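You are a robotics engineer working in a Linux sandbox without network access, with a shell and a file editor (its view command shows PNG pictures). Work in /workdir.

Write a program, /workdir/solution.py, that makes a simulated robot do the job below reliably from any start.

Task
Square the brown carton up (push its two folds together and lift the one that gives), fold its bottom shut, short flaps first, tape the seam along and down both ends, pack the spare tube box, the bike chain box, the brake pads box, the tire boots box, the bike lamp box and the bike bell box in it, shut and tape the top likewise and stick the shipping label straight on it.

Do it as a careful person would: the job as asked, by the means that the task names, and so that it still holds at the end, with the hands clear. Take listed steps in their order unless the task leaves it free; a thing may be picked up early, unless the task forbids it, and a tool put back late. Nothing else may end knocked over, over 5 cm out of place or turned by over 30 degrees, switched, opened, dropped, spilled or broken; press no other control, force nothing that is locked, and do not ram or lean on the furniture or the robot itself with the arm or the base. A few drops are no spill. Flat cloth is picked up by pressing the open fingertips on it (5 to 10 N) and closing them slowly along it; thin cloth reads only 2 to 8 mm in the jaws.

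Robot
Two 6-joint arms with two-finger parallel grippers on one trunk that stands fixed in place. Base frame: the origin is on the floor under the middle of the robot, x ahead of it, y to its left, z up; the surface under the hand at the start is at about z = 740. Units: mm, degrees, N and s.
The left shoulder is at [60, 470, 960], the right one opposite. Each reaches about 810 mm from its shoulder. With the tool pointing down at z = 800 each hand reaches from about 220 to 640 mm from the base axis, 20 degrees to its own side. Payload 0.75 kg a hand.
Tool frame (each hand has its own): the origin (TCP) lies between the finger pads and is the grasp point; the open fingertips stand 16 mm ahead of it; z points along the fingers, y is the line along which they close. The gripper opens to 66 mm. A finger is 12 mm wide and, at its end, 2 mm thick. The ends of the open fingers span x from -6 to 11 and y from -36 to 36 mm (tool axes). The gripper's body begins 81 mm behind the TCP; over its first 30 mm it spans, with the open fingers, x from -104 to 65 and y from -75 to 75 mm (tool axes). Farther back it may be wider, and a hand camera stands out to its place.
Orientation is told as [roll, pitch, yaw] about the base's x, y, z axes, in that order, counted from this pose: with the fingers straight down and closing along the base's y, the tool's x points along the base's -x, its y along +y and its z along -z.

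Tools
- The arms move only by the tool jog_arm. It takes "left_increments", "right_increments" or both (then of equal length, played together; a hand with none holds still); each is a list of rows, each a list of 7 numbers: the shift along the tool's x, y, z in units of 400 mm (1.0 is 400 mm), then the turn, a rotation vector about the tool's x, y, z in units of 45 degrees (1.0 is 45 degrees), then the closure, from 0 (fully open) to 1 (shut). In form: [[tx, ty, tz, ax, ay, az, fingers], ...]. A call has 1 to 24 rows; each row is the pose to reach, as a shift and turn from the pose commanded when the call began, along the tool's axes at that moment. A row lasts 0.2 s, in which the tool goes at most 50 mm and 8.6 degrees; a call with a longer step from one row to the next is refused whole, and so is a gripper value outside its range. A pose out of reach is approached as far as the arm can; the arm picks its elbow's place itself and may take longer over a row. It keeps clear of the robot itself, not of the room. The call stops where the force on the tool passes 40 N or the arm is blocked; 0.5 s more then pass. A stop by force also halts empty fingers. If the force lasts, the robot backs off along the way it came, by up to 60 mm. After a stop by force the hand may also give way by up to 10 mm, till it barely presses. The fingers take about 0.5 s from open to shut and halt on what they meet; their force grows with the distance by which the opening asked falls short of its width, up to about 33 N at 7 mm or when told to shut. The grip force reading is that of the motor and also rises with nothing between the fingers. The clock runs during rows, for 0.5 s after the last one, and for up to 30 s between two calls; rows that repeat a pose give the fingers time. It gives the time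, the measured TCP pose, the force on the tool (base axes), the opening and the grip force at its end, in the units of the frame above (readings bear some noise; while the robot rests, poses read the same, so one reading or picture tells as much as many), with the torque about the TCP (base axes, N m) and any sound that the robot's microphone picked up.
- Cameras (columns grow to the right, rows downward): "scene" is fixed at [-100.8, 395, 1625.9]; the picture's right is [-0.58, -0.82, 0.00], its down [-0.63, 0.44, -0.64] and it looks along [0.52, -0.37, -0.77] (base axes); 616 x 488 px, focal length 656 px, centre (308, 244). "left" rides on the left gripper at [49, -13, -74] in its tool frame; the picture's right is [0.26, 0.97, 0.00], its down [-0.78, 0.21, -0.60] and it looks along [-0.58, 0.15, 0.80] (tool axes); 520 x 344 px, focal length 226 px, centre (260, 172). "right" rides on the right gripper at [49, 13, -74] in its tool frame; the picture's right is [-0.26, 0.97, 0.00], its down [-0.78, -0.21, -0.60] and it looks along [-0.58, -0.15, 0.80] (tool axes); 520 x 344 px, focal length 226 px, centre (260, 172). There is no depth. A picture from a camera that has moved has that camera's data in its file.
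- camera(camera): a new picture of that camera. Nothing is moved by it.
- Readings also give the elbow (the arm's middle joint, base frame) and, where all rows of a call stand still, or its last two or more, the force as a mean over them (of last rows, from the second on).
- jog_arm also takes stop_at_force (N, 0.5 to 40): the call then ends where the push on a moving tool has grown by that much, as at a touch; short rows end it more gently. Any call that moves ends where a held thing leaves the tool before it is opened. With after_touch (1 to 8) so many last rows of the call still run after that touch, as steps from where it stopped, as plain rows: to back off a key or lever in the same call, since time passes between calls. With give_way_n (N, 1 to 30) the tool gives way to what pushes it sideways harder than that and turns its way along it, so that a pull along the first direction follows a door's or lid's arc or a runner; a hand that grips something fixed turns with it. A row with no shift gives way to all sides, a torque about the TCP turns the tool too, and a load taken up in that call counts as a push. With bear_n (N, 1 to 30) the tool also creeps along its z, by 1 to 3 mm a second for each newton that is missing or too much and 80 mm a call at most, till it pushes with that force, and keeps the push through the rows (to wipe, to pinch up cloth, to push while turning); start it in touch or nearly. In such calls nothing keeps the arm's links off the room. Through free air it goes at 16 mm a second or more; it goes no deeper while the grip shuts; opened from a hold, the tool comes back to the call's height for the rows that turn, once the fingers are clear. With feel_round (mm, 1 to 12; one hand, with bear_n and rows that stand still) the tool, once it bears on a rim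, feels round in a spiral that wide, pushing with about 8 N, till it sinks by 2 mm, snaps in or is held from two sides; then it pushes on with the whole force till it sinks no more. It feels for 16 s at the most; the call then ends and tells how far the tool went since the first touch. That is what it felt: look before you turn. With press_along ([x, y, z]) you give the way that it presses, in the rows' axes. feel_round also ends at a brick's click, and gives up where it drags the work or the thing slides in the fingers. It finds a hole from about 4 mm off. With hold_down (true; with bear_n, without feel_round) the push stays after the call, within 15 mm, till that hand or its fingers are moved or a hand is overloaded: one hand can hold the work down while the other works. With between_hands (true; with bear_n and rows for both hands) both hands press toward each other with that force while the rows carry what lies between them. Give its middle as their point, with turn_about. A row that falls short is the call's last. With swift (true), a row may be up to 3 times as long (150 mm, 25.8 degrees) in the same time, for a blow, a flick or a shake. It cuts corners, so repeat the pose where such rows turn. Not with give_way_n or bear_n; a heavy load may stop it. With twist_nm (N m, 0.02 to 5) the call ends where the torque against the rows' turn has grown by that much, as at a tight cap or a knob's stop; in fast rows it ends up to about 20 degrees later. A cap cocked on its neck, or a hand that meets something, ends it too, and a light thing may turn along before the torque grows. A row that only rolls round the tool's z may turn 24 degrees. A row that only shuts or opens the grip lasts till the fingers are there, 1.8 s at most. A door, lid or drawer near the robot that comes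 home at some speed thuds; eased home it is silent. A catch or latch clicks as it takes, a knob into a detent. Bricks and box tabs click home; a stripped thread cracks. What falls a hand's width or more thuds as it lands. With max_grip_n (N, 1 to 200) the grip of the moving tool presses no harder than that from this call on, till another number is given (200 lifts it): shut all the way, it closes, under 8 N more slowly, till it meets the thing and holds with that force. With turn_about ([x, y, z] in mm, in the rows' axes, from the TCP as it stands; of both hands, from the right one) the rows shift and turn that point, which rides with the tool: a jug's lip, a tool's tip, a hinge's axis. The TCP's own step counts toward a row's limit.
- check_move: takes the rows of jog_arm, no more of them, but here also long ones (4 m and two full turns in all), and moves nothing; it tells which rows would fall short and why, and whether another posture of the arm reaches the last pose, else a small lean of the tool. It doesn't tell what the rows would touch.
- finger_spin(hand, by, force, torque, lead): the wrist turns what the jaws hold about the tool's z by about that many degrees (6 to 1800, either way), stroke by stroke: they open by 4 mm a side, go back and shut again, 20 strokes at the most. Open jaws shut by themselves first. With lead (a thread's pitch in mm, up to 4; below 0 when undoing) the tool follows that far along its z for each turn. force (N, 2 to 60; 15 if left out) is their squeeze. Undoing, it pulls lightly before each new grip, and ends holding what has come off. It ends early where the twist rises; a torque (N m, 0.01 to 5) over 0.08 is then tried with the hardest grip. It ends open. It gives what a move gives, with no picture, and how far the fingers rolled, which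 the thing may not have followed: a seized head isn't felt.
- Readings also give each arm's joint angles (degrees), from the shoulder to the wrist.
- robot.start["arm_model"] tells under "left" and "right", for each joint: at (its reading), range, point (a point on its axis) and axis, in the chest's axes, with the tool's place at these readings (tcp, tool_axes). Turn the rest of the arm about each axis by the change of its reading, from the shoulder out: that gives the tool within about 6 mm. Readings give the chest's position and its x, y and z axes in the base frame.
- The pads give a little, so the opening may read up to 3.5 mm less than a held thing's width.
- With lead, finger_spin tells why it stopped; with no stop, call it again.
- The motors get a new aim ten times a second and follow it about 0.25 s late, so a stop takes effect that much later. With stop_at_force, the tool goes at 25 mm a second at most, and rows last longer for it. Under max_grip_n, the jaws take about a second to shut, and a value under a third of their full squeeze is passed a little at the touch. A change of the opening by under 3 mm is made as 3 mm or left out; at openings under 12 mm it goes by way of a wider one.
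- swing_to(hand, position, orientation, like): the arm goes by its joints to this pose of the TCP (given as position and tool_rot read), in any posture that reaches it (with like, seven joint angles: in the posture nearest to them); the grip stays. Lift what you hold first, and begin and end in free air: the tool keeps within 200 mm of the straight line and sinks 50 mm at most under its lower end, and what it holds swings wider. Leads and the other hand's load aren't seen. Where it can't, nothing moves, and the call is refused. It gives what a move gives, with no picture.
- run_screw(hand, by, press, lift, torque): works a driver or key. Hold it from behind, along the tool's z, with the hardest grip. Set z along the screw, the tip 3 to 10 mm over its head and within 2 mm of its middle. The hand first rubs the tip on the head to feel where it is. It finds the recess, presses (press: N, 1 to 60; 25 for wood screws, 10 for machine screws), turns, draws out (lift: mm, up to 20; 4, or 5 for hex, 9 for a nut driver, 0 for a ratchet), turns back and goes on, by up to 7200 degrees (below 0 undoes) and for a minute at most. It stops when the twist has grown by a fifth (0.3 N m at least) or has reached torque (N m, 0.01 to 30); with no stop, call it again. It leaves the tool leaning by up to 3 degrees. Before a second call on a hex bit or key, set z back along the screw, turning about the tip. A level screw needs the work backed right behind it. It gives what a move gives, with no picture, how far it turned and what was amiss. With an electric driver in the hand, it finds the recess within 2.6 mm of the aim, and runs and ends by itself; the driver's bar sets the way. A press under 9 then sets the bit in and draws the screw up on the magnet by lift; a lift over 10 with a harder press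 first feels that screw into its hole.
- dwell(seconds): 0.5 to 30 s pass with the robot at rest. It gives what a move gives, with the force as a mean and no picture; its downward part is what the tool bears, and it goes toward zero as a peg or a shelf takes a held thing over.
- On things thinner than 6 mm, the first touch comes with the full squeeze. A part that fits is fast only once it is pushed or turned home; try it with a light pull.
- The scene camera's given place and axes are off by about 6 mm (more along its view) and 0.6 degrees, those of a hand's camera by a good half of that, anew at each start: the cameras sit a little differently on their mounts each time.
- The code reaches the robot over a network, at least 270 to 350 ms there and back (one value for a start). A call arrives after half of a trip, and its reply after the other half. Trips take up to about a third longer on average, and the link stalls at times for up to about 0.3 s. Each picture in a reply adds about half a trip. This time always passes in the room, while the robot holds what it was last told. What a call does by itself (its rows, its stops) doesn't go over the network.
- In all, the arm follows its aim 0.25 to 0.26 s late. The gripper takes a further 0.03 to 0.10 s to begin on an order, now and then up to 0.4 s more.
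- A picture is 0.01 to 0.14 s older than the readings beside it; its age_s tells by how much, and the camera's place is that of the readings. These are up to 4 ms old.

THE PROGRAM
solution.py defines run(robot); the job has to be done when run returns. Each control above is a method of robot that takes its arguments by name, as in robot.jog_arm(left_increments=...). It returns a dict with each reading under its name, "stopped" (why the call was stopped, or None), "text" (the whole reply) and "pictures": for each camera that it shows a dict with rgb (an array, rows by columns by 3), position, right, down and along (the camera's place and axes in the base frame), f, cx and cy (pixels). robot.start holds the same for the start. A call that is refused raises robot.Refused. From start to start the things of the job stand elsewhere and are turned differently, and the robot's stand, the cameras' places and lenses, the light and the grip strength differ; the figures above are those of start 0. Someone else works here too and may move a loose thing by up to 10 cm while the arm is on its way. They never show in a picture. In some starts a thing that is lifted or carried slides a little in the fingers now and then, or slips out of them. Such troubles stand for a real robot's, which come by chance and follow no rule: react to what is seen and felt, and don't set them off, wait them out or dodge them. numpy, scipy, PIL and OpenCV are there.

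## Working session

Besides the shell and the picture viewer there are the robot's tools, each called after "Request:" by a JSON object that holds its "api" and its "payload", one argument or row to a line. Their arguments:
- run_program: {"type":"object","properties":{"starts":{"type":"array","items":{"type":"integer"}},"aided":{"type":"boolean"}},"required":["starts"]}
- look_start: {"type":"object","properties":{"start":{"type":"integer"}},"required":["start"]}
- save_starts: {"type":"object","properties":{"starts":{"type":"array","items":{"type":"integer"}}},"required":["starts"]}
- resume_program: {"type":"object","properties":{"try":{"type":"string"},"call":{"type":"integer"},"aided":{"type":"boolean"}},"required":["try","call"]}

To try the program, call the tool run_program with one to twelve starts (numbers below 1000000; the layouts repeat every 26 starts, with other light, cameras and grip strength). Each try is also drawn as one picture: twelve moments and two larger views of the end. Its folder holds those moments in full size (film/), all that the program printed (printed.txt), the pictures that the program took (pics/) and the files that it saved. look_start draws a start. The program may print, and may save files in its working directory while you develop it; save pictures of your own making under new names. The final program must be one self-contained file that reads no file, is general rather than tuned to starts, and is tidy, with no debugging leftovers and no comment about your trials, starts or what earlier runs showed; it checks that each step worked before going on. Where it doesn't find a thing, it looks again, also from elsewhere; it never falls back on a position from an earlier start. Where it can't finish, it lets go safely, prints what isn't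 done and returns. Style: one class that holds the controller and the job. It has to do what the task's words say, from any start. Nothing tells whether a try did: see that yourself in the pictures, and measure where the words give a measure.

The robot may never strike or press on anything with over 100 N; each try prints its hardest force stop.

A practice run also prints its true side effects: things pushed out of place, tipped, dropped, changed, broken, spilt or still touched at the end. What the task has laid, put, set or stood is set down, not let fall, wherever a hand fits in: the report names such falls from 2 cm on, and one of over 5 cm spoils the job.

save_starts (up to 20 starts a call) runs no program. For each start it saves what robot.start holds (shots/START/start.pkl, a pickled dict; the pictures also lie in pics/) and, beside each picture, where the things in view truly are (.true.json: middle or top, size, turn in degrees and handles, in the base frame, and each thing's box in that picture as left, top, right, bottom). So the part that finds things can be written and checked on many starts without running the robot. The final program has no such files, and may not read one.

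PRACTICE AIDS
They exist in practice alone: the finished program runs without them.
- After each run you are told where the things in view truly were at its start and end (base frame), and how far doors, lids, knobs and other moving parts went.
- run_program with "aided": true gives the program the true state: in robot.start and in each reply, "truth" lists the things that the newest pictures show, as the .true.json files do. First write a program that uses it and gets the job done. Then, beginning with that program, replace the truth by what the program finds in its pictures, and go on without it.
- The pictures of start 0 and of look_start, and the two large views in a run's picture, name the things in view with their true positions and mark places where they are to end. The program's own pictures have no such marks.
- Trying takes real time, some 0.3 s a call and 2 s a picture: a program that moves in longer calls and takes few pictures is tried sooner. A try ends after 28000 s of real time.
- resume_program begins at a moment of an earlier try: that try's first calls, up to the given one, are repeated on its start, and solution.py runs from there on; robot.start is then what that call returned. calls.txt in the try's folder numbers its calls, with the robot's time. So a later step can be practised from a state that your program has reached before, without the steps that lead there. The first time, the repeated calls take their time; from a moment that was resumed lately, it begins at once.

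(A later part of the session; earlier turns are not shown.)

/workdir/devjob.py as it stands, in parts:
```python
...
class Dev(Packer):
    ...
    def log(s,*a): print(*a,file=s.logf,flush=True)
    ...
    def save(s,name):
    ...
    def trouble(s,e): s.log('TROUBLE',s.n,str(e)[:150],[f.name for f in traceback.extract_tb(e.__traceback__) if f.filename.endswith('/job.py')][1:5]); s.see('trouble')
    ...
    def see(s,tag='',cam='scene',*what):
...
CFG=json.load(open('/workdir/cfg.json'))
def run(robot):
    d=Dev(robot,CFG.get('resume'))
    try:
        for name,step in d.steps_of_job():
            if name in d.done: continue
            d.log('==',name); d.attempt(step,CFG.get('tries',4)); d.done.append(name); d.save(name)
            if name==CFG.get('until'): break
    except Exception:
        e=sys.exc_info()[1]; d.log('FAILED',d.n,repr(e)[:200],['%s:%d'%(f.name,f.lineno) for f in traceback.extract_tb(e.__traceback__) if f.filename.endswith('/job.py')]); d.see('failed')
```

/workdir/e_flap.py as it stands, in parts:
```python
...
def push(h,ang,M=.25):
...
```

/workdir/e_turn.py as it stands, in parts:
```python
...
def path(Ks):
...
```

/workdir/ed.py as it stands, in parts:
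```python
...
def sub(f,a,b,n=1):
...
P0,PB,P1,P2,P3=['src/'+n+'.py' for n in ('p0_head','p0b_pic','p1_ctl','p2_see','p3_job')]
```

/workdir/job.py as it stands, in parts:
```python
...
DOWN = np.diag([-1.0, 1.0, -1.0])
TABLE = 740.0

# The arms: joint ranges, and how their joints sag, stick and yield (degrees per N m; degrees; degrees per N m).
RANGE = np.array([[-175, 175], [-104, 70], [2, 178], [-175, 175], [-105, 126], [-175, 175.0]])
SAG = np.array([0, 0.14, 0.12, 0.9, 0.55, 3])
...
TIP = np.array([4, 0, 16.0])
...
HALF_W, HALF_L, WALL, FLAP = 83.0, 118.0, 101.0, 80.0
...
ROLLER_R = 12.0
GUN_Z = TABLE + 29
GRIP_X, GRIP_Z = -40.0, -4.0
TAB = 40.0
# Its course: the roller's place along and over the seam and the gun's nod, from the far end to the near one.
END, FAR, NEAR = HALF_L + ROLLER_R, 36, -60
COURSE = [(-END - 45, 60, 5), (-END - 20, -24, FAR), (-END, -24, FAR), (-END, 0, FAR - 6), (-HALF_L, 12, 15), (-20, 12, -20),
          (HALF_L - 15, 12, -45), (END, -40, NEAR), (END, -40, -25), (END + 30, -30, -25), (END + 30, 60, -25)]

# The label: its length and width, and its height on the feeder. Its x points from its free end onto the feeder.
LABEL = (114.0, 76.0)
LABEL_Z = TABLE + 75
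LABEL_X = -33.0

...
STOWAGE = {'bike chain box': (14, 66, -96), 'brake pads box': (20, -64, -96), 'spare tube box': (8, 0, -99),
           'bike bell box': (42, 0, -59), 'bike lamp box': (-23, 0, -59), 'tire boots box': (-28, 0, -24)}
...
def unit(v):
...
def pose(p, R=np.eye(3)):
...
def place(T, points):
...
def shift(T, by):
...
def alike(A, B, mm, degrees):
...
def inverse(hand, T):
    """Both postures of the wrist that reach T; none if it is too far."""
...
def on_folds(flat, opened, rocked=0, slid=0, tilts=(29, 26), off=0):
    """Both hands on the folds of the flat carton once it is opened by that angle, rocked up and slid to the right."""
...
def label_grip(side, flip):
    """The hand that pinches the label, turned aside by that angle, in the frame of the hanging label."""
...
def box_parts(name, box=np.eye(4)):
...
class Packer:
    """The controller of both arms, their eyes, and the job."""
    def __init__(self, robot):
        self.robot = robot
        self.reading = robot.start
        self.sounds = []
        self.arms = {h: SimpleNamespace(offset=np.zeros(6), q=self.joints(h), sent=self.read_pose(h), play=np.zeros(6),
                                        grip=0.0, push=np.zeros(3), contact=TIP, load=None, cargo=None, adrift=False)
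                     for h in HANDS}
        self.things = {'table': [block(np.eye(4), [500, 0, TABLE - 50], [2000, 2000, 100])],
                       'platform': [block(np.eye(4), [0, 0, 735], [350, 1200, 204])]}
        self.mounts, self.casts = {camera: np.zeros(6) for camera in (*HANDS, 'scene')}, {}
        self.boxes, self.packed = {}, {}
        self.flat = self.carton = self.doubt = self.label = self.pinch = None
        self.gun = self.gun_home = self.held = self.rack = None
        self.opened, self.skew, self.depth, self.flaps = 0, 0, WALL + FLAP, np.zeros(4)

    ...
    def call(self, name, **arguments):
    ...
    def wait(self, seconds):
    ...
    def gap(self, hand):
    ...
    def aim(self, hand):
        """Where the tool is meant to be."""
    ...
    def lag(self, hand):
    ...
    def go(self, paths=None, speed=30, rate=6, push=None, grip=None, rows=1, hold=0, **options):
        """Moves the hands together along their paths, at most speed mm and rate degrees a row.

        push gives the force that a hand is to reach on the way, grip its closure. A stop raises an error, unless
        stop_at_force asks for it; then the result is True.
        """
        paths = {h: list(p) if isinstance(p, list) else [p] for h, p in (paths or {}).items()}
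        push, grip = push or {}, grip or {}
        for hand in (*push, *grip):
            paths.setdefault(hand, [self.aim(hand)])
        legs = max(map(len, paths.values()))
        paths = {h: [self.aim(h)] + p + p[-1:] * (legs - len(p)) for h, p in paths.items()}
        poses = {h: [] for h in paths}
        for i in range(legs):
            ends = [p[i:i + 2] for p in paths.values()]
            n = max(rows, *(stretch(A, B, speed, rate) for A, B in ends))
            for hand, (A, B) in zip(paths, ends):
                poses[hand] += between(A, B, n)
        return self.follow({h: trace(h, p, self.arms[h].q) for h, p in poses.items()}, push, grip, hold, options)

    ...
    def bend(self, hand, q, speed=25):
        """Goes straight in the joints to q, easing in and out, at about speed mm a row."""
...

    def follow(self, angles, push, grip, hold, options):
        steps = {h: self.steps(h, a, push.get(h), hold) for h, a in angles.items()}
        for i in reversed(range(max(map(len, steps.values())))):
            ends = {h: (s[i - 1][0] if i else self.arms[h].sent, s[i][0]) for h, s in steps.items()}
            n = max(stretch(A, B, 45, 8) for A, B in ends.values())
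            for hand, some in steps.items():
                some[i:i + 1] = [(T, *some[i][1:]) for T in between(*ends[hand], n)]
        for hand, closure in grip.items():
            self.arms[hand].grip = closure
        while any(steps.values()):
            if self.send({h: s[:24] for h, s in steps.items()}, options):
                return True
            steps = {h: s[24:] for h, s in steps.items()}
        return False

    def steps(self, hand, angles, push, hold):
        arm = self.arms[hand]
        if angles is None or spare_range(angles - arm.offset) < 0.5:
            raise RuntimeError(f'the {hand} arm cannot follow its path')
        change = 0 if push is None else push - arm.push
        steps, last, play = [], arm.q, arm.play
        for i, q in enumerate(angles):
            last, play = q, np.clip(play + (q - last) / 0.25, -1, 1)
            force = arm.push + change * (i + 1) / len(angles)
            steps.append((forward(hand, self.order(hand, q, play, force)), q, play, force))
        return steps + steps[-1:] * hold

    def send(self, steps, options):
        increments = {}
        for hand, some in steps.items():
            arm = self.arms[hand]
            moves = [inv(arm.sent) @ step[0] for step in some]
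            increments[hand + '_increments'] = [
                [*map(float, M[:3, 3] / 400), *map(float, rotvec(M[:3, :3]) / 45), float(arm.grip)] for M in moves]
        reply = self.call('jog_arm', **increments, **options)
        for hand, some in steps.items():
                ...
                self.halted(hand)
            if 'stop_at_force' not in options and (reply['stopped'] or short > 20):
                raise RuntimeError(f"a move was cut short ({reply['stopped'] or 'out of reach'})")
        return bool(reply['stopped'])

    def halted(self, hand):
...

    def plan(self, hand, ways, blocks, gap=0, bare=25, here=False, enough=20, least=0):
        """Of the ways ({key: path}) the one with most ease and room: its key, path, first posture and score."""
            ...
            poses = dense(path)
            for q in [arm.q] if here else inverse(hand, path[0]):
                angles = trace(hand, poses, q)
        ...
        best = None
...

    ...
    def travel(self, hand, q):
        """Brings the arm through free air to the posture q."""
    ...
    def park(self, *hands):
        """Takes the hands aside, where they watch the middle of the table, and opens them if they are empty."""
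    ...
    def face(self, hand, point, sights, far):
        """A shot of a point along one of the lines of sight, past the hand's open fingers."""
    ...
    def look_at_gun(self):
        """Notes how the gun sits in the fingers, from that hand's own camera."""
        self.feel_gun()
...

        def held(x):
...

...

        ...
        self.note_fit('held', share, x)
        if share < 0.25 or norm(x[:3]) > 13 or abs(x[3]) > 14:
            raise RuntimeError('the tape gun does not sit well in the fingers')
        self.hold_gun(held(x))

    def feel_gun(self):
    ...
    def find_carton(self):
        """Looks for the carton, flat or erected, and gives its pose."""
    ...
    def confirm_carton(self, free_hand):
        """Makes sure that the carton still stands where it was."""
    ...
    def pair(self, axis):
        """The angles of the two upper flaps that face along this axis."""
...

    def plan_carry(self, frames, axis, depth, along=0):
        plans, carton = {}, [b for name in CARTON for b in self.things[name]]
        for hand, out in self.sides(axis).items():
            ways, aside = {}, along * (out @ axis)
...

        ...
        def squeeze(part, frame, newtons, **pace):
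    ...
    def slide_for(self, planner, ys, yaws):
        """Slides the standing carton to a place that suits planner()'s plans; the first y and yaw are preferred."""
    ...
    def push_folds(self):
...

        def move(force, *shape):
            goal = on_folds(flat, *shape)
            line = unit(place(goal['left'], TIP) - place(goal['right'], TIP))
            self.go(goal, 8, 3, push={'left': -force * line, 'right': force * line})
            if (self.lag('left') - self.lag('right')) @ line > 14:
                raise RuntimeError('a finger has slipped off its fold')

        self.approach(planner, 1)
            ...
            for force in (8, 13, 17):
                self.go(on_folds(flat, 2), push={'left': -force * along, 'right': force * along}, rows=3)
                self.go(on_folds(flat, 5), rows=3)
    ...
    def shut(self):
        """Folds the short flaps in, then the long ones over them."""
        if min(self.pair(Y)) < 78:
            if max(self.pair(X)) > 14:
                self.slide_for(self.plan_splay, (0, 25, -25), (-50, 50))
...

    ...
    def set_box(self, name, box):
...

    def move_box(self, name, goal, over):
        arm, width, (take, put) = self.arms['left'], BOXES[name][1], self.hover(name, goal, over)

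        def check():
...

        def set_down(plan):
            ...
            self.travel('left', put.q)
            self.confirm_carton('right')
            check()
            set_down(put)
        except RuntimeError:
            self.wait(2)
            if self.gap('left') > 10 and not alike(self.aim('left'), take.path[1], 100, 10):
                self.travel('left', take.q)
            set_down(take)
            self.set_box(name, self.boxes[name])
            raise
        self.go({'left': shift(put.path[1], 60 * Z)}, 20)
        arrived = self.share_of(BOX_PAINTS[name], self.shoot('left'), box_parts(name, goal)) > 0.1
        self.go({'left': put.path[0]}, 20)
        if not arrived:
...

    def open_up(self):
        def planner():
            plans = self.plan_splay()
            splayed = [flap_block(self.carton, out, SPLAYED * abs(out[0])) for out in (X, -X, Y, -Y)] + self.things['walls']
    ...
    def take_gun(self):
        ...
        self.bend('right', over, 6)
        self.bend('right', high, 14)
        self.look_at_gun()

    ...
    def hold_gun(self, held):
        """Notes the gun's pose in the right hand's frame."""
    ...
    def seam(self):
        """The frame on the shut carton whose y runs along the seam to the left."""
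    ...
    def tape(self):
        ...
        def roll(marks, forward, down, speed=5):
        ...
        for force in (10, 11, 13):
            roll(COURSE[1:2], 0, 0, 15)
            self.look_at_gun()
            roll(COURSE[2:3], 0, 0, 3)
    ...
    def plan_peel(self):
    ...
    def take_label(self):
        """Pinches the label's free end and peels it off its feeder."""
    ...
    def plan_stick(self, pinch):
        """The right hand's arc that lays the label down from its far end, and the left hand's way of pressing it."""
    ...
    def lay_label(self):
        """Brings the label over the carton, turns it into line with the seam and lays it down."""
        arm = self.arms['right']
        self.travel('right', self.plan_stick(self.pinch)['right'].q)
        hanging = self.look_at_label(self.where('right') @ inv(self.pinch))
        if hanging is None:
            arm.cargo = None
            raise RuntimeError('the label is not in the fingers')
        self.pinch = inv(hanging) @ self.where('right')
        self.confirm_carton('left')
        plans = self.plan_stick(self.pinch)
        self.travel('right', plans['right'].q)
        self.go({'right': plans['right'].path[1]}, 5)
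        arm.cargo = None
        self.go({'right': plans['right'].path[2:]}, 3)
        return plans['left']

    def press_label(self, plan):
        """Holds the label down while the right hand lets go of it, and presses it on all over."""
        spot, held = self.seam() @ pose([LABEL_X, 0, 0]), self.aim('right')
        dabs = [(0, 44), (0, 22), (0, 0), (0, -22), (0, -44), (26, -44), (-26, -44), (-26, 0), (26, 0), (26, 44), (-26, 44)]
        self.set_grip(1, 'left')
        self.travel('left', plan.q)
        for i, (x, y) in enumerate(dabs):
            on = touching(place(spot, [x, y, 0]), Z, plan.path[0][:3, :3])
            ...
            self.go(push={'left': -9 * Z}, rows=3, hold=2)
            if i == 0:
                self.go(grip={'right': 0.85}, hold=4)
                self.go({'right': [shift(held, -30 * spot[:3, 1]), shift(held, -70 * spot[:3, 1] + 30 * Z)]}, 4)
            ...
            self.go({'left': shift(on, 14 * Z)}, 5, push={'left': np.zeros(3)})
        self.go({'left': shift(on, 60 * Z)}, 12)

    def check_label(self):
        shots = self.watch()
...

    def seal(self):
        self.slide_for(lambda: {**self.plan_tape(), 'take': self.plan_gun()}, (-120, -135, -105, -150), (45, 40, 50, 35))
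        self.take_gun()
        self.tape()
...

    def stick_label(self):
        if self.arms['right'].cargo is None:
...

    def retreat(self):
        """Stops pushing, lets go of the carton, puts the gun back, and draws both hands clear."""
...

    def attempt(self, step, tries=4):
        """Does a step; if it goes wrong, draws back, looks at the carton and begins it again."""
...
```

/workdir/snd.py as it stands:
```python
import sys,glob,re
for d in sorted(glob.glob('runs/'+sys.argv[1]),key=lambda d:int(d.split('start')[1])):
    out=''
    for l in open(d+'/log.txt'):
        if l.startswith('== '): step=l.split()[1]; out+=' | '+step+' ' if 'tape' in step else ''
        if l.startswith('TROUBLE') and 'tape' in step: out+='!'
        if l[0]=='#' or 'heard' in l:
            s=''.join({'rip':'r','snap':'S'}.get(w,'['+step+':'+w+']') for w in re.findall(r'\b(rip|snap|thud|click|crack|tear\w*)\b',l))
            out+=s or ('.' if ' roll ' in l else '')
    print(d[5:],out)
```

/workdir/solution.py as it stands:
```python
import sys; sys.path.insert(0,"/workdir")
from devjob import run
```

```bash
cd /workdir && sed -n '113,/^def chisel/p' src/p0_head.py; cat src/p0b_pic.py; cat build.sh
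```

```text
def unit(v):
    return np.asarray(v, float) / norm(v)


def cross(a, b):
    return np.array([a[1] * b[2] - a[2] * b[1], a[2] * b[0] - a[0] * b[2], a[0] * b[1] - a[1] * b[0]], float)


def axes(z, x):
    """The rotation with this z axis and its x axis as near to x as can be."""
    z = unit(z)
    y = unit(cross(z, x))
    return np.array([cross(y, z), y, z]).T


def pose(p, R=np.eye(3)):
    T = np.eye(4)
    T[:3, :3], T[:3, 3] = R, p
    return T


def place(T, points):
    return np.asarray(points, float) @ T[:3, :3].T + T[:3, 3]


def shift(T, by):
    return pose(T[:3, 3] + by, T[:3, :3])


def turn(T, R, about):
    return pose(about + R @ (T[:3, 3] - about), R @ T[:3, :3])


def blend(A, B, u):
    R = A[:3, :3] @ rot(u * rotvec(A[:3, :3].T @ B[:3, :3]))
    return pose(A[:3, 3] + u * (B[:3, 3] - A[:3, 3]), R)


def stretch(A, B, speed, rate):
    """In how many steps of at most speed mm and rate degrees A becomes B."""
    angle = math.degrees(math.acos(min(1, max(-1, ((A[:3, :3] * B[:3, :3]).sum() - 1) / 2))))
    return max(1, math.ceil(max(norm(B[:3, 3] - A[:3, 3]) / speed, angle / rate) - 1e-4))


def alike(A, B, mm, degrees):
    return stretch(A, B, mm, degrees) == 1


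def between(A, B, n):
    return [blend(A, B, k / n) for k in range(1, n)] + [B]


def dense(path):
    return path[:1] + [T for A, B in zip(path, path[1:]) for T in between(A, B, stretch(A, B, 36, 12))]


def yaw_of(T):
    return math.degrees(math.atan2(T[1, 0], T[0, 0]))


def block(T, centre, size):
    """An obstacle: a cuboid with this centre and size in the frame T."""
    return T @ pose(centre), np.array(size) / 2


def distance(points, blocks):
    """The least distance from any point to any block; below 0 inside one."""
    least = 999.0
    for T, half in blocks:
        d = np.abs((points - T[:3, 3]) @ T[:3, :3]) - half
        d = d[d.max(1) < least]
        if len(d):
            least = min(least, (norm(np.maximum(d, 0), axis=1) + np.minimum(d.max(1), 0)).min())
    return least


def shell(x, y, z, step=13):
    """Points all over a cuboid with these extents."""
    lines = [np.linspace(a, b, int((b - a) / step) + 2) for a, b in (x, y, z)]
    points = np.array(list(itertools.product(*lines)))
    return points[np.any([(points[:, i] == v[0]) | (points[:, i] == v[-1]) for i, v in enumerate(lines)], axis=0)]


# -------------------------------------------------------------------------------------------------------- arms

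def chain(hand, q):
    """The tool's pose, and a point on and the direction of each joint's axis."""
    s = -SIDE[hand]
    shoulder = np.array([60, -470 * s, 960.0])
    R1 = rz(s * q[0])
    R3 = R1 @ ry(q[1] + q[2])
    R4 = R3 @ rz(s * q[3])
    R6 = R4 @ ry(q[4]) @ rz(s * q[5])
    elbow = shoulder + R1 @ ry(q[1]) @ [59.6, 0, 300]
    wrist = elbow + 300 * R3[:, 2]
    return (pose(wrist + 199.7 * R6[:, 2], R6), np.array([shoulder, shoulder, elbow, wrist, wrist, wrist]),
            np.array([s * Z, R1[:, 1], R1[:, 1], s * R3[:, 2], R4[:, 1], s * R6[:, 2]]))


def forward(hand, q):
    return chain(hand, q)[0]


def inverse(hand, T):
    """Both postures of the wrist that reach T; none if it is too far."""
    s = -SIDE[hand]
    w = T[:3, 3] - 199.7 * T[:3, 2] - [60, -470 * s, 960]
    level, upper = math.hypot(w[0], w[1]), math.hypot(59.6, 300)
    reach = math.hypot(level, w[2])
    if not 60 < reach < upper + 299:
        return []
    deg = math.degrees
    crank, pan = deg(math.atan2(59.6, 300)), deg(math.atan2(w[1], w[0]))
    lift = deg(math.atan2(level, w[2]) - math.acos((upper ** 2 + reach ** 2 - 9e4) / (2 * upper * reach))) - crank
    bend = 180 - deg(math.acos((upper ** 2 + 9e4 - reach ** 2) / (600 * upper))) + crank
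    M = (rz(pan) @ ry(lift + bend)).T @ T[:3, :3]
    roll, spin = s * deg(math.atan2(M[1, 2], M[0, 2])), s * deg(math.atan2(M[2, 1], -M[2, 0]))
    pitch = deg(math.acos(min(1, max(-1, M[2, 2]))))
    return [np.array([s * pan, lift, bend, roll, pitch, spin]),
            np.array([s * pan, lift, bend, wrap(roll + 180), -pitch, wrap(spin + 180)])]


def trace(hand, path, q):
    """The joint angles along a path that is begun near q; None if it leaves the arm's reach."""
    angles = []
    for T in path:
        postures = [q + wrap(p - q) for p in inverse(hand, T)]
        if not postures:
            return None
        q = min(postures, key=lambda p: np.abs(p - q).sum())
        angles.append(q)
    return np.array(angles)


def nudged(hand, q, by):
    """The posture nearest to q with the tool shifted, and free to turn a little."""
    goal = forward(hand, q)[:3, 3] + by
    return least_squares(lambda p: np.r_[forward(hand, p)[:3, 3] - goal, (p - q) / 3], q).x


def sweep(change):
    """About how far the hand's parts go (mm) with this change of the joints."""
    return norm(change * np.array([9, 9, 7, 3, 3.5, 2]))


def spare_range(angles):
    return np.minimum(angles - RANGE[:, 0], RANGE[:, 1] - angles).min()


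def ease(angles):
    """How many degrees a path keeps from the joints' ends, a stretched elbow and a straight wrist."""
    step = np.abs(np.diff(angles, axis=0)).max(initial=0)
    return min(2 * spare_range(angles) - 4, angles[:, 2].min() - 18, np.abs(angles[:, 4]).min() - 5, 45 - step)


def torques(hand, q, forces):
    """The joints' torques (N m) from forces, each given with its point in the tool's frame."""
    T, points, directions = chain(hand, q)
    return sum(((np.cross(place(T, at) - points, force) * directions).sum(1) for force, at in forces), np.zeros(6)) / 1e3


def own_weight(hand, q):
    T, points, directions = chain(hand, q)
    shoulder, _, elbow, wrist = points[:4]
    masses = ((0.8, shoulder + 0.7 * (elbow - shoulder), 1), (0.32, elbow + 0.35 * (wrist - elbow), 2),
              (0.41, elbow + 0.85 * (wrist - elbow), 3), (0.12, wrist, 4), (0.7, wrist + T[:3, :3] @ [-8, 0, 85], 5))
    return 9.81e-3 * sum(mass * (np.cross(centre - points, -Z) * directions).sum(1) * (np.arange(6) <= last)
                         for mass, centre, last in masses)


@functools.lru_cache(None)
def hand_shape(hand, gap, bare):
    """Points on a hand that is open by gap, without the last `bare` mm of its fingers."""
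    camera = -13 * SIDE[hand]
    parts = [shell((-37, 30), (-75, 75), (-108, -81)), shell((43, 67), (camera - 12, camera + 12), (-97, -73)),
             shell((-125, -60), (-25, 25), (-145, -92)), shell((-35, 35), (-30, 30), (-200, -108), 24)]
    for z in np.arange(16 - bare, -82, -9):
        k = min(76, 16 - z) / 76
        parts.append([[x, s * y, z] for x in (-1 - 29 * k, 4 - 3 * k, 9 + 23 * k)
                      for y in (gap / 2 + 6.6 * k, gap / 2 + 2 + 32 * k) for s in (1, -1)])
    return np.vstack(parts)


def finger_parts(gap):
    return [np.array([[x, side * (gap / 2 + y), z] for xs, ys, z in (((-1, 9), (0, 2), 16), ((-30, 32), (6, 34), -60))
                      for x in xs for y in ys]) for side in (1, -1)]


def arm_blocks(hand, q):
    """An arm as an obstacle for the other one."""
    T, points, _ = chain(hand, q)
    shoulder, elbow, wrist = points[1:4]
    return [block(T, [0, 0, -32], [50, 90, 96]), block(T, [12, 0, -92], [110, 150, 36]),
            block(T, [-92, 0, -118], [66, 50, 54]), block(T, [0, 0, -165], [70, 64, 120]),
            block(pose((elbow + wrist) / 2, axes(wrist - elbow, Y + 0.01 * X)), [0, 0, 0], [60, 60, 300]),
            block(pose((shoulder + elbow) / 2, axes(elbow - shoulder, Y + 0.01 * X)), [0, 0, 0], [90, 90, 340])]


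def tip_at(point, R):
    return pose(point - R @ TIP, R)


def touching(point, normal, R, off=0):
    """Shut fingers, turned by R, that touch a face with this outward normal at point (or stand off it)."""
    across = np.abs(R.T @ normal)
    return tip_at(point + normal * (off + 5 * across[0] + 2 * across[1]), R)


def chisel(toward, tilt, flip):
# ----------------------------------------------------------------------------------------------------- pictures

def corners(blocks):
    """Blocks as convex parts, each given by its corners."""
    return [place(T, half * list(itertools.product((-1, 1), repeat=3))) for T, half in blocks]


def flat_parts():
    """The flat carton about the middle of its lowest wall, with the bottom flaps toward -x."""
    parts = []
    for (a, b), (low, high), reach in (((115, -115), (2, 2), 131.3), ((115, -45), (6, 11.8), 127.5),
                                       ((-45, -275), (11.8, 11.8), 131.3), ((-115, -275), (2, 8.8), 127.5)):
        for x, inset in ((WALL / 2, -0.5), (reach, 3)):
            parts.append(np.array([[side * x, y, z + face] for side in (1, -1) for face in (1.5, -1.5)
                                   for y, z in ((a - inset, low), (b + inset, high))]))
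    return parts


def sleeve_parts(opened):
    """The carton in the same frame, once its walls are opened by that angle."""
    c, s = cos_sin(opened)
    boards = [(0, 3), (0, -3), (3 * s, 3 * c), (-3 * s, -3 * c)]
    return [np.array([[x, y - c * up + dy, 3.4 + s * up + dz]
                      for x, y, up, (dy, dz) in itertools.product((130, -130), (115, -115), (0, 160), boards)])]


def carton_parts(carton, depth, angles):
    """The walls as a solid, and the upper flaps at these angles."""
    flaps = [flap_block(carton, out, angle) for out, angle in zip(SIDES, angles)]
    return corners([block(carton, [0, 0, -depth / 2], [2 * HALF_W, 2 * HALF_L, depth])] + flaps)


def box_parts(name, box=np.eye(4)):
    return corners([block(box, [0, 0, 0], BOXES[name])])


def label_parts(droop=0, curl=0):
    """The label as it hangs from the fingertips: y along it, z up."""
    pieces = [LABEL[0] / 4 * rx(-38 - droop - (4 + curl) * i) @ Y for i in range(4)]
    line = np.cumsum([-12 * unit(pieces[0]), *pieces], axis=0)
    return [np.array([end + side * LABEL[1] / 2 * X for end in ends for side in (1, -1)]) for ends in zip(line, line[1:])]


def gun_parts(end=-153):
    """The gun's roll, its handle as far as `end`, and the roll's hub."""
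    ring = np.array([rz(angle)[:, 0] for angle in range(0, 360, 15)])
    roll = np.vstack([[35.5, 10, z] + 54.5 * ring for z in (-25, 25)])
    handle = [[x, -16.5 + y * wide, z * high] for x in (end, -25) for y in (1, -1) for z in (1, -1)
              for wide, high in ((11, 13), (8, 16))]
    return [roll, np.array(handle), [35.5, 10, 25] + 36.7 * ring]


def moved(T, x):
    """A level pose, shifted by x[0] and x[1] and turned by x[2]."""
    return T @ pose([x[0], x[1], 0], rz(x[2]))


def facing(T, way):
    """A level pose, turned end for end if its x points against this direction."""
    return moved(T, [0, 0, 180 * (T[:3, 0] @ way < 0)])


def project(shot, eye, points):
    """The points' pixels; far outside the picture for those behind the camera."""
    local = (points - eye[:3, 3]) @ eye[:3, :3]
    return local[..., :2] / np.maximum(local[..., 2:], 0.01) * shot.f + shot.centre


def pick(picture, pixels, outside=0):
    columns, rows = np.moveaxis(np.rint(np.clip(pixels, -1, picture.shape[::-1])).astype(int), -1, 0)
    return np.pad(picture, (0, 1), constant_values=outside)[rows, columns]


def cast_votes(tints):
    """For each colour cast, how well it explains a picture that shows both table and card."""
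    bins = np.r_[CASTS, CASTS[-1] + 0.01] - 0.005
    counts = [np.histogram2d(*(tints[::2, ::2].reshape(-1, 2) - known).T, bins)[0] for known in (TABLE_TINT, CARD_TINT)]
    return np.sqrt(np.prod([cv2.GaussianBlur(count, (0, 0), 1.5) for count in counts], axis=0))


def painted(shot, paints):
    return np.any([(np.abs(wrap(shot.hue - hue)) < spread) & (least < shot.chroma) & (shot.chroma < most)
                   for hue, spread, least, most in map(PAINTS.get, paints)], axis=0)


def covered(shot, eye, parts, margin=2):
    """The pixels on which these convex parts lie."""
    mask = np.zeros(shot.rgb.shape[:2], np.uint8)
    for part in parts:
        if ((part - eye[:3, 3]) @ eye[:3, 2]).min() < 10:
            part = np.linspace(part[:, None], part, 12).reshape(-1, 3)
            part = part[(part - eye[:3, 3]) @ eye[:3, 2] > 10]
        if len(part):
            cv2.fillConvexPoly(mask, cv2.convexHull(project(shot, eye, part).astype(np.int32)), 1)
    return cv2.dilate(mask, np.ones((2 * margin + 1,) * 2)) > 0


def outline(shot, eye, parts):
    """The visible points of the parts' outline, as weights on all their corners, and its normals in the picture."""
    rays = np.vstack(parts) - eye[:3, 3]
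    view = rays @ axes(rays.mean(0), eye[:3, 0] + 0.01)
    view = np.float32(view[:, :2] / view[:, 2:])
    cones, weights, normals, first, single = [], [], [], 0, np.eye(len(rays))
    for part in parts:
        hull = first + cv2.convexHull(view[first:first + len(part)], returnPoints=False)[:, 0]
        planes = np.cross(rays[np.roll(hull, -1)], rays[hull])
        cones.append(planes / norm(planes, axis=1, keepdims=True))
        for a, b, plane in zip(hull, np.roll(hull, -1), cones[-1]):
            n = min(round(norm(view[a] - view[b]) * shot.f / 4), 20)
            weights += [single[a] + (single[b] - single[a]) * (k + 0.5) / n for k in range(n)]
            normals += [plane] * n
        first += len(part)
    weights, normals = np.reshape(weights, (-1, len(rays))), np.reshape(normals, (-1, 3))
    points = weights @ rays
    visible = ~pick(shot.hidden, project(shot, eye, points + eye[:3, 3]), True)
    for pixels, cone in itertools.product((0.3, 3), cones):
        beyond = points + normals * norm(points, axis=1, keepdims=True) * pixels / shot.f
        visible &= (beyond @ cone.T).max(1) > 0
    normals = normals[visible] @ eye[:3, :2]
    return weights[visible], normals / norm(normals, axis=1, keepdims=True)


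def edges(shot, inside, pixels, normals, reach):
    """How far along each normal the region `inside` ends, to a fraction of a pixel; nan if not within reach."""
    steps = np.arange(-reach - 5, reach + 5.1, 0.5)
    lines = np.float32(pixels[:, None] + normals[:, None] * steps[:, None])
    member = np.where(pick(shot.hidden, lines, True), np.nan, pick(inside, lines))
    drop = correlate1d(member, np.r_[[1] * 6, [0] * 5, [-1] * 6] / 6, mode='constant', cval=np.nan)
    drop = np.nan_to_num(drop) * (np.abs(steps) <= reach)
    drop = np.minimum(drop, correlate1d(drop, np.ones(7) / 7) + 0.2)
    rough = steps[(drop - 0.15 * np.abs(steps) / max(reach, 8)).argmax(1)]
    colours = cv2.remap(shot.rgb, lines, None, cv2.INTER_CUBIC)
    change = norm(correlate1d(colours, [-1, -1, 0, 1, 1], axis=1), axis=2) * np.exp(-(steps - rough[:, None]) ** 2 / 18)
    peak = change * (np.abs(steps - steps[change.argmax(1), None]) < 1.6)
    peak = np.maximum(peak - 0.5 * peak.max(1, keepdims=True), 1e-9)
    return np.where(drop.max(1) > 0.7, peak @ steps / peak.sum(1), np.nan)


def fit(shots, regions, scene, spread, reaches):
    """Lays a model's outline on the regions' edges. For each shot, scene(x) gives the camera's pose and the parts.

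    Gives x, which is drawn toward 0 by its spread, and for each point of the outline whether an edge lies on it.
    """
    x = np.zeros(len(spread))
    for reach in reaches:
        marks, missed = [], 0
        for i, (shot, inside, (eye, parts)) in enumerate(zip(shots, regions, scene(x))):
            weights, normals = outline(shot, eye, parts)
            if len(weights):
                pixels = project(shot, eye, weights @ np.vstack(parts))
                off = edges(shot, inside, pixels, normals, reach)
                found = ~np.isnan(off)
                marks.append((i, weights[found], normals[found], ((pixels * normals).sum(1) + off)[found]))
                missed += (~found).sum()

        def errors(x):
            eyes, parts = zip(*scene(x))
            return np.concatenate([[]] + [(project(shots[i], eyes[i], weights @ np.vstack(parts[i])) * normals).sum(1) - at
                                          for i, weights, normals, at in marks])

        start = errors(x)
        slopes = np.array([errors(x + step) - start for step in 0.01 * np.eye(len(x))]).T / 0.01
        prior, step = np.diag(1 / np.square(spread)), np.zeros(len(x))
        for scale in np.geomspace(reach, reach / 6, 8):
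            weighted = slopes.T / (1 + ((start + slopes @ step) / scale) ** 2)
            step = -np.linalg.solve(weighted @ slopes + prior, weighted @ start + prior @ x)
        x = x + step
    return x, np.r_[np.abs(errors(x)) < 1.3, np.zeros(missed)]


def search(shots, eyes, charts, parts, height, near=None):
    """The level pose at this height where the parts lie on the charts' highest values and their surroundings don't."""
    chance = np.random.default_rng(0)
    inner = np.vstack([chance.dirichlet([1.6 / len(part)] * len(part), 90 // len(parts)) @ part for part in parts])
    low, high = np.vstack(parts).min(0), np.vstack(parts).max(0)
    ring = shell((low[0] - 8, high[0] + 8), (low[1] - 8, high[1] + 8), (-99, 99), (high - low).max() / 8)[:, :2]
    ring = np.unique(ring[((ring < low[:2] - 7) | (ring > high[:2] + 7)).any(1)], axis=0)
    points = np.vstack([inner, np.insert(ring, 2, high[2], axis=1)])
    weights = np.r_[np.full(len(inner), 1 / len(inner)), np.full(len(ring), -0.5 / len(ring))]
    seeds = []
    for shot, eye, chart in zip(shots, eyes, charts):
        rays = np.insert((np.argwhere(chart > 0)[:, ::-1] - shot.centre) / shot.f, 2, 1, axis=1) @ eye[:3, :3].T
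        rays = rays[rays[:, 2] < -0.2]
        seeds.append(eye[:2, 3] + rays[:, :2] / rays[:, 2:] * (height + (low[2] + high[2]) / 2 - eye[2, 3]))
    seeds = np.vstack(seeds)
    seeds = seeds[(np.abs(seeds - [520, 0]) < [350, 640]).all(1)]
    if near is not None:
        seeds = seeds[norm(seeds - near[:2, 3], axis=1) < 130 + norm(high - low) / 2]
    if len(seeds) < 20:
        return None
    yaws = chance.uniform(-180, 180, 2500)
    spots = chance.choice(seeds, len(yaws)) @ [1, 1j]
    spots -= chance.choice(inner[:, :2], len(yaws)) @ [1, 1j] * np.exp(1j * np.radians(yaws))
    tries = np.c_[spots.real, spots.imag, yaws]
    for scatter in (0.1, 0.06, 0.03, 0.015, 0.01):
        flat = (tries[:, :2] @ [1, 1j])[:, None] + np.outer(np.exp(1j * np.radians(tries[:, 2])), points[:, :2] @ [1, 1j])
        cloud = np.stack(np.broadcast_arrays(flat.real, flat.imag, height + points[:, 2]), axis=-1)
        score = sum(pick(chart, project(shot, eye, cloud)) @ weights for shot, eye, chart in zip(shots, eyes, charts))
        best = tries[np.argsort(-score)[:30]]
        noise = chance.normal(0, scatter, (600, 3)) * [norm(high - low), norm(high - low), 150]
        tries = np.vstack([best, np.repeat(best, 20, axis=0) + noise])
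    return pose([*best[0, :2], height], rz(best[0, 2]))


#!/bin/bash
cd /workdir; cat src/p0_head.py src/p0b_pic.py src/p1_ctl.py src/p2_see.py src/p3_job.py > job.py; python3 -m pyflakes job.py 2>/dev/null; python3 -c "import job"
```

```bash
cd /workdir && grep -n "stop_at_force\|here=\|here " job.py | head; cat > /tmp/e.py <<'EOF'
from ed import *
sub(P0,"LABEL_X = -33.0","LABEL_X = -38.0")
sub(P0,"# The label: its length and width, and its height on the feeder. Its x points from its free end onto the feeder.",
       "# The label: its length and width, its height on the feeder, and its place across the seam. Its x points from its\n# free end onto the feeder.")
sub(P0,"(-END - 20, -24, FAR), (-END, -24, FAR)","(-END - 20, -31, FAR), (-END, -31, FAR)")
sub(P0,"""GRIP_X, GRIP_Z = -40.0, -4.0
TAB = 40.0
# Its course: the roller's place along and over the seam and the gun's nod, from the far end to the near one.
END, FAR, NEAR = HALF_L + ROLLER_R, 36, -60""","""GRIP_X, GRIP_Z = -40.0, -4.0
# Its course: the roller's place along and over the seam and the gun's nod, from the far end to TAB down the near one.
END, FAR, NEAR, TAB = HALF_L + ROLLER_R, 36, -60, 40""")
sub(P0,"(END, -40, NEAR), (END, -40, -25)","(END, -TAB, NEAR), (END, -TAB, -25)")
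# controller
sub(P1,"        self.gun = self.gun_home = self.held = self.rack = None\n","        self.gun = self.gun_home = self.held = self.rack = self.edge = self.station = None\n")
sub(P1,"""        push gives the force that a hand is to reach on the way, grip its closure. A stop raises an error, unless
        stop_at_force asks for it; then the result is True.
""","""        push gives the force that a hand is to reach on the way, grip its closure. A stop raises an error.
""")
sub(P1,"        return self.follow({h: trace","        self.follow({h: trace")
sub(P1,"""            if self.send({h: s[:24] for h, s in steps.items()}, options):
                return True
            steps = {h: s[24:] for h, s in steps.items()}
        return False
""","""            self.send({h: s[:24] for h, s in steps.items()}, options)
            steps = {h: s[24:] for h, s in steps.items()}
""")
sub(P1,"""    def follow(self, angles, push, grip, hold, options):
""","""    def follow(self, angles, push, grip, hold, options):
        \"\"\"Takes the arms through these joint angles, in rows that are short enough.\"\"\"
""")
sub(P1,"""    def steps(self, hand, angles, push, hold):
""","""    def steps(self, hand, angles, push, hold):
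        \"\"\"For each row: the pose to ask for, the posture that is meant, the joints' play and the push.\"\"\"
""")
sub(P1,"""    def send(self, steps, options):
""","""    def send(self, steps, options):
        \"\"\"Plays the rows of one call.\"\"\"
""")
sub(P1,"""            if 'stop_at_force' not in options and (reply['stopped'] or short > 20):
                raise RuntimeError(f"a move was cut short ({reply['stopped'] or 'out of reach'})")
        return bool(reply['stopped'])
""","""            if reply['stopped'] or short > 20:
                raise RuntimeError(f"a move was cut short ({reply['stopped'] or 'out of reach'})")
""")
sub(P1,"bare=25, here=False, enough","bare=25, enough")
sub(P1,"for q in [arm.q] if here else inverse(hand, path[0]):","for q in inverse(hand, path[0]):")
# gun looks
sub(P2,'''"""Notes how the gun sits in the fingers, from that hand's own camera."""''','''"""Notes how the gun sits in the fingers, from that hand's own camera; False unless it is seen to sit well."""''')
sub(P2,"""        if share < 0.25 or norm(x[:3]) > 13 or abs(x[3]) > 14:
            raise RuntimeError('the tape gun does not sit well in the fingers')
        self.hold_gun(held(x))
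""","""        well = share > 0.25 and norm(x[:3]) < 13 and abs(x[3]) < 17
        if well:
            self.hold_gun(held(x))
        return well

    def check_gun(self):
        if not self.look_at_gun():
            raise RuntimeError('the tape gun does not sit well in the fingers')
""")
sub(P3,"""        self.bend('right', high, 14)
        self.look_at_gun()""","""        self.bend('right', high, 14)
        self.check_gun()""")
sub(P3,"""            roll(COURSE[1:2], 0, 0, 15)
            self.look_at_gun()""","""            roll(COURSE[1:2], 0, 0, 15)
            self.check_gun()""")
# squaring: stop as soon as the sheet gets away
sub(P3,"""        def move(force, *shape):
            goal = on_folds(flat, *shape)
            line = unit(place(goal['left'], TIP) - place(goal['right'], TIP))
            self.go(goal, 8, 3, push={'left': -force * line, 'right': force * line})
            if (self.lag('left') - self.lag('right')) @ line > 14:
                raise RuntimeError('a finger has slipped off its fold')
""","""        def squeeze(goal, line, force, **pace):
            self.go(goal, push={'left': -force * line, 'right': force * line}, **pace)
            if (self.lag('left') - self.lag('right')) @ line > 14:
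                raise RuntimeError('a finger has slipped off its fold')

        def move(force, *shape):
            goal = on_folds(flat, *shape)
            squeeze(goal, unit(place(goal['left'], TIP) - place(goal['right'], TIP)), force, speed=8, rate=3)
""")
sub(P3,"self.go(on_folds(flat, 2), push={'left': -force * along, 'right': force * along}, rows=3)","squeeze(on_folds(flat, 2), along, force, rows=3)")
sub(P3,'''over them."""
        if min(self.pair(Y)) < 78:''','''over them."""
        self.find_carton()
        if min(self.pair(Y)) < 78:''')
sub(P3,"""    def move_box(self, name, goal, over):
""","""    def move_box(self, name, goal, over):
        \"\"\"Takes a box and sets it down at the goal, from that far above; in trouble, it puts the box back.\"\"\"
""")
sub(P3,"""            self.confirm_carton('right')
            check()
            set_down(put)
        except RuntimeError:
            self.wait(2)
            if self.gap('left') > 10 and not alike(self.aim('left'), take.path[1], 100, 10):
                self.travel('left', take.q)
            set_down(take)
            self.set_box(name, self.boxes[name])
            raise
""","""            self.confirm_carton('right')
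            check()
            set_down(put)
        except RuntimeError:
            self.wait(2)
            lost_at_goal = self.gap('left') < 10 and norm((self.aim('left') - put.path[1])[:2, 3]) < 30
            if self.gap('left') > 10 and not alike(self.aim('left'), take.path[1], 100, 10):
                self.travel('left', take.q)
            set_down(take)
            if not lost_at_goal:
                self.set_box(name, self.boxes[name])
                raise
""")
sub(P3,"box_parts(name, goal)) > 0.1","box_parts(name, goal)) > 0.04")
sub(P3,"""        arm = self.arms['right']
        self.travel('right', self.plan_stick(self.pinch)['right'].q)
""","""        arm = self.arms['right']
        if arm.cargo is None:
            pinch = label_grip(*self.plan_peel().key[1:])
            self.slide_for(lambda: self.plan_stick(pinch), (-40, -80, 0), (0, 20, -20, 40))
            self.take_label()
        self.travel('right', self.plan_stick(self.pinch)['right'].q)
""")
sub(P3,"""        plans = self.plan_stick(self.pinch)
        self.travel('right', plans['right'].q)
        self.go({'right': plans['right'].path[1]}, 5)
        arm.cargo = None
        self.go({'right': plans['right'].path[2:]}, 3)
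        return plans['left']

    def press_label(self, plan):""","""        plan = self.plan_stick(self.pinch)['right']
        self.travel('right', plan.q)
        self.go({'right': plan.path[1]}, 5)
        arm.cargo = None
        self.go({'right': plan.path[2:]}, 3)

    def press_label(self):""")
sub(P3,"        spot, held = self.seam() @ pose([LABEL_X, 0, 0]), self.aim('right')\n","        spot, held, plan = self.seam() @ pose([LABEL_X, 0, 0]), self.aim('right'), self.plan_stick(self.pinch)['left']\n")
sub(P3,"            if i == 0:\n","            if self.arms['right'].grip:\n")
sub(P3,"for i, (x, y) in enumerate(dabs):","for x, y in dabs:")
sub(P3,"""        self.go({'left': shift(on, 60 * Z)}, 12)
""","""        self.go({'left': shift(on, 60 * Z)}, 12)
        self.check_label()
""")
s=open(P3).read()
a=s.index("    def stick_label(self):"); b=s.index("    def retreat(self):")
s=s[:a]+s[b:]
s=s[:s.index("    def attempt(self")]+'''    def attempt(self, name, step, tries=5):
        """Does a step; if it goes wrong, draws back, looks at the carton and begins it again. False if all tries fail."""
        for count in range(tries):
            try:
                if count:
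                    self.retreat()
                    self.find_carton()
                step()
                return True
            except (*TROUBLES, self.robot.Refused) as trouble:
                self.trouble(trouble)
                print(f'Trouble in the step "{name}": {trouble}')
        return False

    def steps_of_job(self):
        return [('look the table over', self.survey),
                ('square the carton up', self.square_up),
                ('stand it bottom up', self.stand_up),
                ('shut the bottom', self.shut),
                ('tape the bottom', self.seal),
                ('turn the carton over', self.turn_over),
                ('spread its top flaps', self.open_up),
                *((f'pack the {name}', functools.partial(self.stow, name)) for name in STOWAGE),
                ('shut the top', self.shut),
                ('tape the top', self.seal),
                ('lay the label on', self.lay_label),
                ('press the label down', self.press_label)]

    def work(self):
        """Does the job; where it cannot go on, it lets go and tells what is not done."""
        steps = self.steps_of_job()
        while steps and self.attempt(*steps[0]):
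            steps.pop(0)
        if steps:
            print('Not done: ' + ', '.join(name for name, _ in steps) + '.')
            with contextlib.suppress(*TROUBLES, self.robot.Refused):
                self.retreat()
        else:
            print('The carton is packed, taped and labelled.')


def run(robot):
    Packer(robot).work()
'''
open(P3,'w').write(s)
sub(P0,"TABLE = 740.0\n","TABLE = 740.0\n# What a step raises when a check fails or a picture makes no sense.\nTROUBLES = (RuntimeError, ValueError, LookupError)\n")
sub(P3,"""    def seal(self):
""","""    def seal(self):
        \"\"\"Fetches the gun, tapes the seam that is up, and puts the gun back.\"\"\"
""")
sub(P3,"""    def open_up(self):
""","""    def open_up(self):
        \"\"\"Turns the carton so that the left hand reaches into it, and spreads its long flaps.\"\"\"
""")
sub(P3,"""    def plan_carry(self, frames, axis, depth, along=0):
""","""    def plan_carry(self, frames, axis, depth, along=0):
        \"\"\"To take the carton through these frames by two opposite walls, that deep under the rim.\"\"\"
""")
s=open('devjob.py').read()
s=s[:s.index("def run(robot):")]+'''KEYS='survey square tip shut1 tape1 over open chain pads tube bell lamp boots shut2 tape2 label check'.split()
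def run(robot):
    d=Dev(robot,CFG.get('resume'))
    try:
        for name,(title,step) in zip(KEYS,d.steps_of_job()):
            if name in d.done: continue
            d.log('==',name)
            if not d.attempt(title,step,CFG.get('tries',5)): d.log('FAILED',d.n,name); d.retreat(); break
            if name in ('tape1','tape2') and CFG.get('far'):
                top=d.seam()
                with contextlib.suppress(RuntimeError): d.face('right',place(top,[0,-118,-40]),[top[:3,1]+a*top[:3,0]-b*Z for a in (0,.5,1) for b in (.7,1.2)],250); d.park()
            d.done.append(name); d.save(name)
            if name==CFG.get('until'): break
    except Exception:
        e=sys.exc_info()[1]; d.log('FAILED',d.n,repr(e)[:200],['%s:%d'%(f.name,f.lineno) for f in traceback.extract_tb(e.__traceback__) if f.filename.endswith('/job.py')]); d.see('failed')
'''
open('devjob.py','w').write(s)
EOF
PYTHONPATH=. python3 /tmp/e.py && ./build.sh; cat mock2.py | cut -c1-220
```

```text
62:# Where each box goes, in this order: across and along the carton, and what it stands on, from the rim. Flat boxes
361:    """Shut fingers on the wall `out`, at a lean where they grip; swing turns the lean away from the carton's -z."""
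580:    """The level pose at this height where the parts lie on the charts' highest values and their surroundings don't."""
658:        """Where the tool truly is."""
663:        """Where the tool is meant to be."""
679:        stop_at_force asks for it; then the result is True.
749:            if 'stop_at_force' not in options and (reply['stopped'] or short > 20):
797:    def plan(self, hand, ways, blocks, gap=0, bare=25, here=False, enough=20, least=0):
802:            for q in [arm.q] if here else inverse(hand, path[0]):
865:        """Takes the hands aside, where they watch the middle of the table, and opens them if they are empty."""
# offline planning of the whole job on surveyed layouts
import sys,pickle,time,traceback
from job import *
class M(Packer):
    def __init__(s,st):
        class R: Refused=KeyError; start=pickle.load(open('/workdir/shots/21/start.pkl','rb'))
        super().__init__(R); L=pickle.load(open(f'/workdir/lay/{st}.pkl','rb')); off=L.pop('off'); s.__dict__.update(L); s.n=0; s.notes=[]; s.station=max(400,s.edge+100)
        for h in HANDS: a=s.arms[h]; a.offset=off[h]; a.q=WATCH.copy(); a.sent=forward(h,a.q)
    def call(s,name,**k): s.n+=1; return {'stopped':None}
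    def where(s,h): return s.aim(h)
    def gap(s,h): return s.w if s.arms[h].grip==1 and s.w and h==s.wh else 66*(1-s.arms[h].grip)
    w=0
    def move_box(s,n,*a): s.w,s.wh=BOXES[n][1],'left'; super().move_box(n,*a); s.w=0
    def seal(s,*a): s.w,s.wh=22,'right'; super().seal(*a); s.w=0
    def bring_nearer(s,n): s.notes.append('NEAR'); super().bring_nearer(n)
    def hover(s,*a): r=super().hover(*a); s.notes.append('%d/%d'%(r[0].score,r[1].score)); return r
    def approach(s,*a): r=super().approach(*a); s.notes.append('%s %d/%d'%(sys._getframe(1).f_code.co_name[:2],r['left'].score,r['right'].score)); return r
    def slide_for(s,planner,*a):
        super().slide_for(planner,*a); s.notes.append('@%d,%d,%d=%d'%(*s.carton[:2,3],wrap(yaw_of(s.carton),180),s.fitness(s.carton,planner)))
    def carton_stays(s): return True
    def nothing(s,*a,**k): return True
    def heard(s,w): s.k=getattr(s,'k',20)+1; return s.k*(w=='rip')
    def look_at_label(s,h): return h
    def survey(s): s.gun_home=s.gun
    shoot=find=debug=note_fit=look_at_gun=check_box=share_of=box_stays=check_label=nothing
if __name__=='__main__':
  for st in sys.argv[1:]:
    s=M(st); t=time.time(); out=[]
    try:
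        for name,step in s.steps_of_job(): s.notes.append('|'+name); step()
    except RuntimeError as e: s.notes.append('FAIL %s in %s'%(e,[f.name for f in traceback.extract_tb(e.__traceback__)][-4:]))
    print(st,'%ds %d calls'%(time.time()-t,s.n),*s.notes[1:],flush=True)
```

```bash
cd /workdir && sed -i "s/s.notes.append('|'+name)/s.notes.append('|'+name.split()[0][:4])/" mock2.py && (timeout 560 python3 mock2.py 7 8 21 > v/m1.txt 2>&1 & timeout 560 python3 mock2.py 3 12 20 > v/m2.txt 2>&1; wait); cat v/m1.txt v/m2.txt | sed -E 's/ ca [-0-9]+\/[-0-9]+/./g' | cut -c1-520
cat > final.sh <<'EOF'
#!/bin/bash
# the self-contained program: job.py without the practice hooks
cd /workdir; ./build.sh
grep -vE 'self\.(note_fit|trouble|check_box)\(' job.py > solution.py; python3 -m pyflakes solution.py; python3 -c "import solution"; wc solution.py; awk 'length>130' solution.py | wc -l
EOF
cat > dev.sh <<'EOF'
#!/bin/bash
cd /workdir; ./build.sh; printf 'import sys; sys.path.insert(0,"/workdir")\nfrom devjob import run\n' > solution.py
EOF
chmod +x final.sh dev.sh; ./final.sh
```

```text
7 145s 813 calls |squa ma 19/15 pu 19/19 |stan. |shut @468,-36,-10=0 fo 0/9. @458,-105,50=19 fo 19/19 |tape. @439,-105,45=9 |turn. @488,10,0=6.. |spre. @434,50,-49=1 sp 16/10 |pack NEAR 3/-1 20/15 |pack 20/19 |pack NEAR 14/12 20/8 |pack 13/12 |pack 20/20 |pack 20/20 |shut. @458,0,-25=15 fo 19/15... @467,0,-55=8 fo 19/8 |tape. @451,-105,45=11 |lay @451,-105,45=9 |pres
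8 110s 715 calls |squa ma 19/19 pu 19/19 |stan. |shut @400,-36,0=4 fo 4/10. @400,-105,50=19 fo 19/19 |tape @400,-105,50=12 |turn. @400,-13,0=11.. |spre. @400,25,-49=15 sp 15/19 |pack 19/15 |pack 6/9 |pack 19/8 |pack 19/20 |pack 19/20 |pack 20/20 |shut @400,25,-49=8 fo 8/11 @400,25,-49=13 fo 19/13 |tape. @400,-105,45=12 |lay @400,-105,45=17 |pres
21 91s 704 calls |squa ma 20/20 pu 19/19 |stan. |shut @400,-36,-5=4 fo 4/10. @400,-105,50=19 fo 19/19 |tape @400,-105,50=15 |turn. @420,-13,0=13.. |spre. @376,0,-45=15 sp 15/19 |pack 19/15 |pack 9/9 |pack 20/8 |pack 19/20 |pack 19/20 |pack 16/16 |shut @376,0,-45=10 fo 19/10. @400,0,-52=19 fo 19/19 |tape. @400,-120,45=15 |lay @400,-120,45=14 |pres
3 98s 698 calls |squa ma 20/19 pu 19/19 |stan. |shut @423,-36,0=4 fo 4/10. @413,-105,50=19 fo 19/19 |tape @413,-105,50=16 |turn. @443,-35,0=8.. |spre. @394,0,-45=5 sp 15/19 |pack NEAR 18/19 11/15 |pack 16/9 |pack 20/8 |pack 19/19 |pack 19/20 |pack 20/20 |shut @394,0,-45=9 fo 9/10 @394,0,-45=11 fo 19/11 |tape. @406,-120,45=16 |lay @406,-120,45=12 |pres
12 97s 731 calls |squa ma 19/19 pu 19/19 |stan. |shut @418,-36,-5=4 fo 4/10. @408,-105,50=19 fo 19/19 |tape @408,-105,50=16 |turn. @438,-13,0=12.. |spre. @396,0,-50=3 sp 15/19 |pack 13/17 |pack 14/19 |pack NEAR 15/4 17/8 |pack 19/20 |pack 20/20 |pack 20/20 |shut. @408,0,-25=19 fo 19/19. @410,0,-52=18 fo 19/18 |tape. @401,-120,44=16 |lay @401,-120,44=13 |pres
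20 90s 698 calls |squa ma 19/19 pu 19/19 |stan. |shut @400,-36,0=4 fo 4/10. @400,-105,50=19 fo 19/19 |tape @400,-105,50=16 |turn. @420,10,0=12.. |spre. @376,0,-49=15 sp 15/19 |pack 19/15 |pack 8/9 |pack 20/8 |pack 19/20 |pack 19/20 |pack 20/20 |shut @376,0,-49=9 fo 9/12 @376,0,-49=19 fo 19/19 |tape.. @400,-120,45=16 |lay @400,-120,45=14 |pres
  2064  13265 104681 solution.py
0
python3.13: No module named pyflakes
```

```bash
cd /workdir && ./dev.sh && echo '{"far":1}' > cfg.json && cat solution.py && python3 -c "import devjob" && df -h /workdir | tail -1 && du -sh runs | head -1
```

```text
import sys; sys.path.insert(0,"/workdir")
from devjob import run
/dev/vda        252G  6.4G   75G   8% /
4.8G	runs
```

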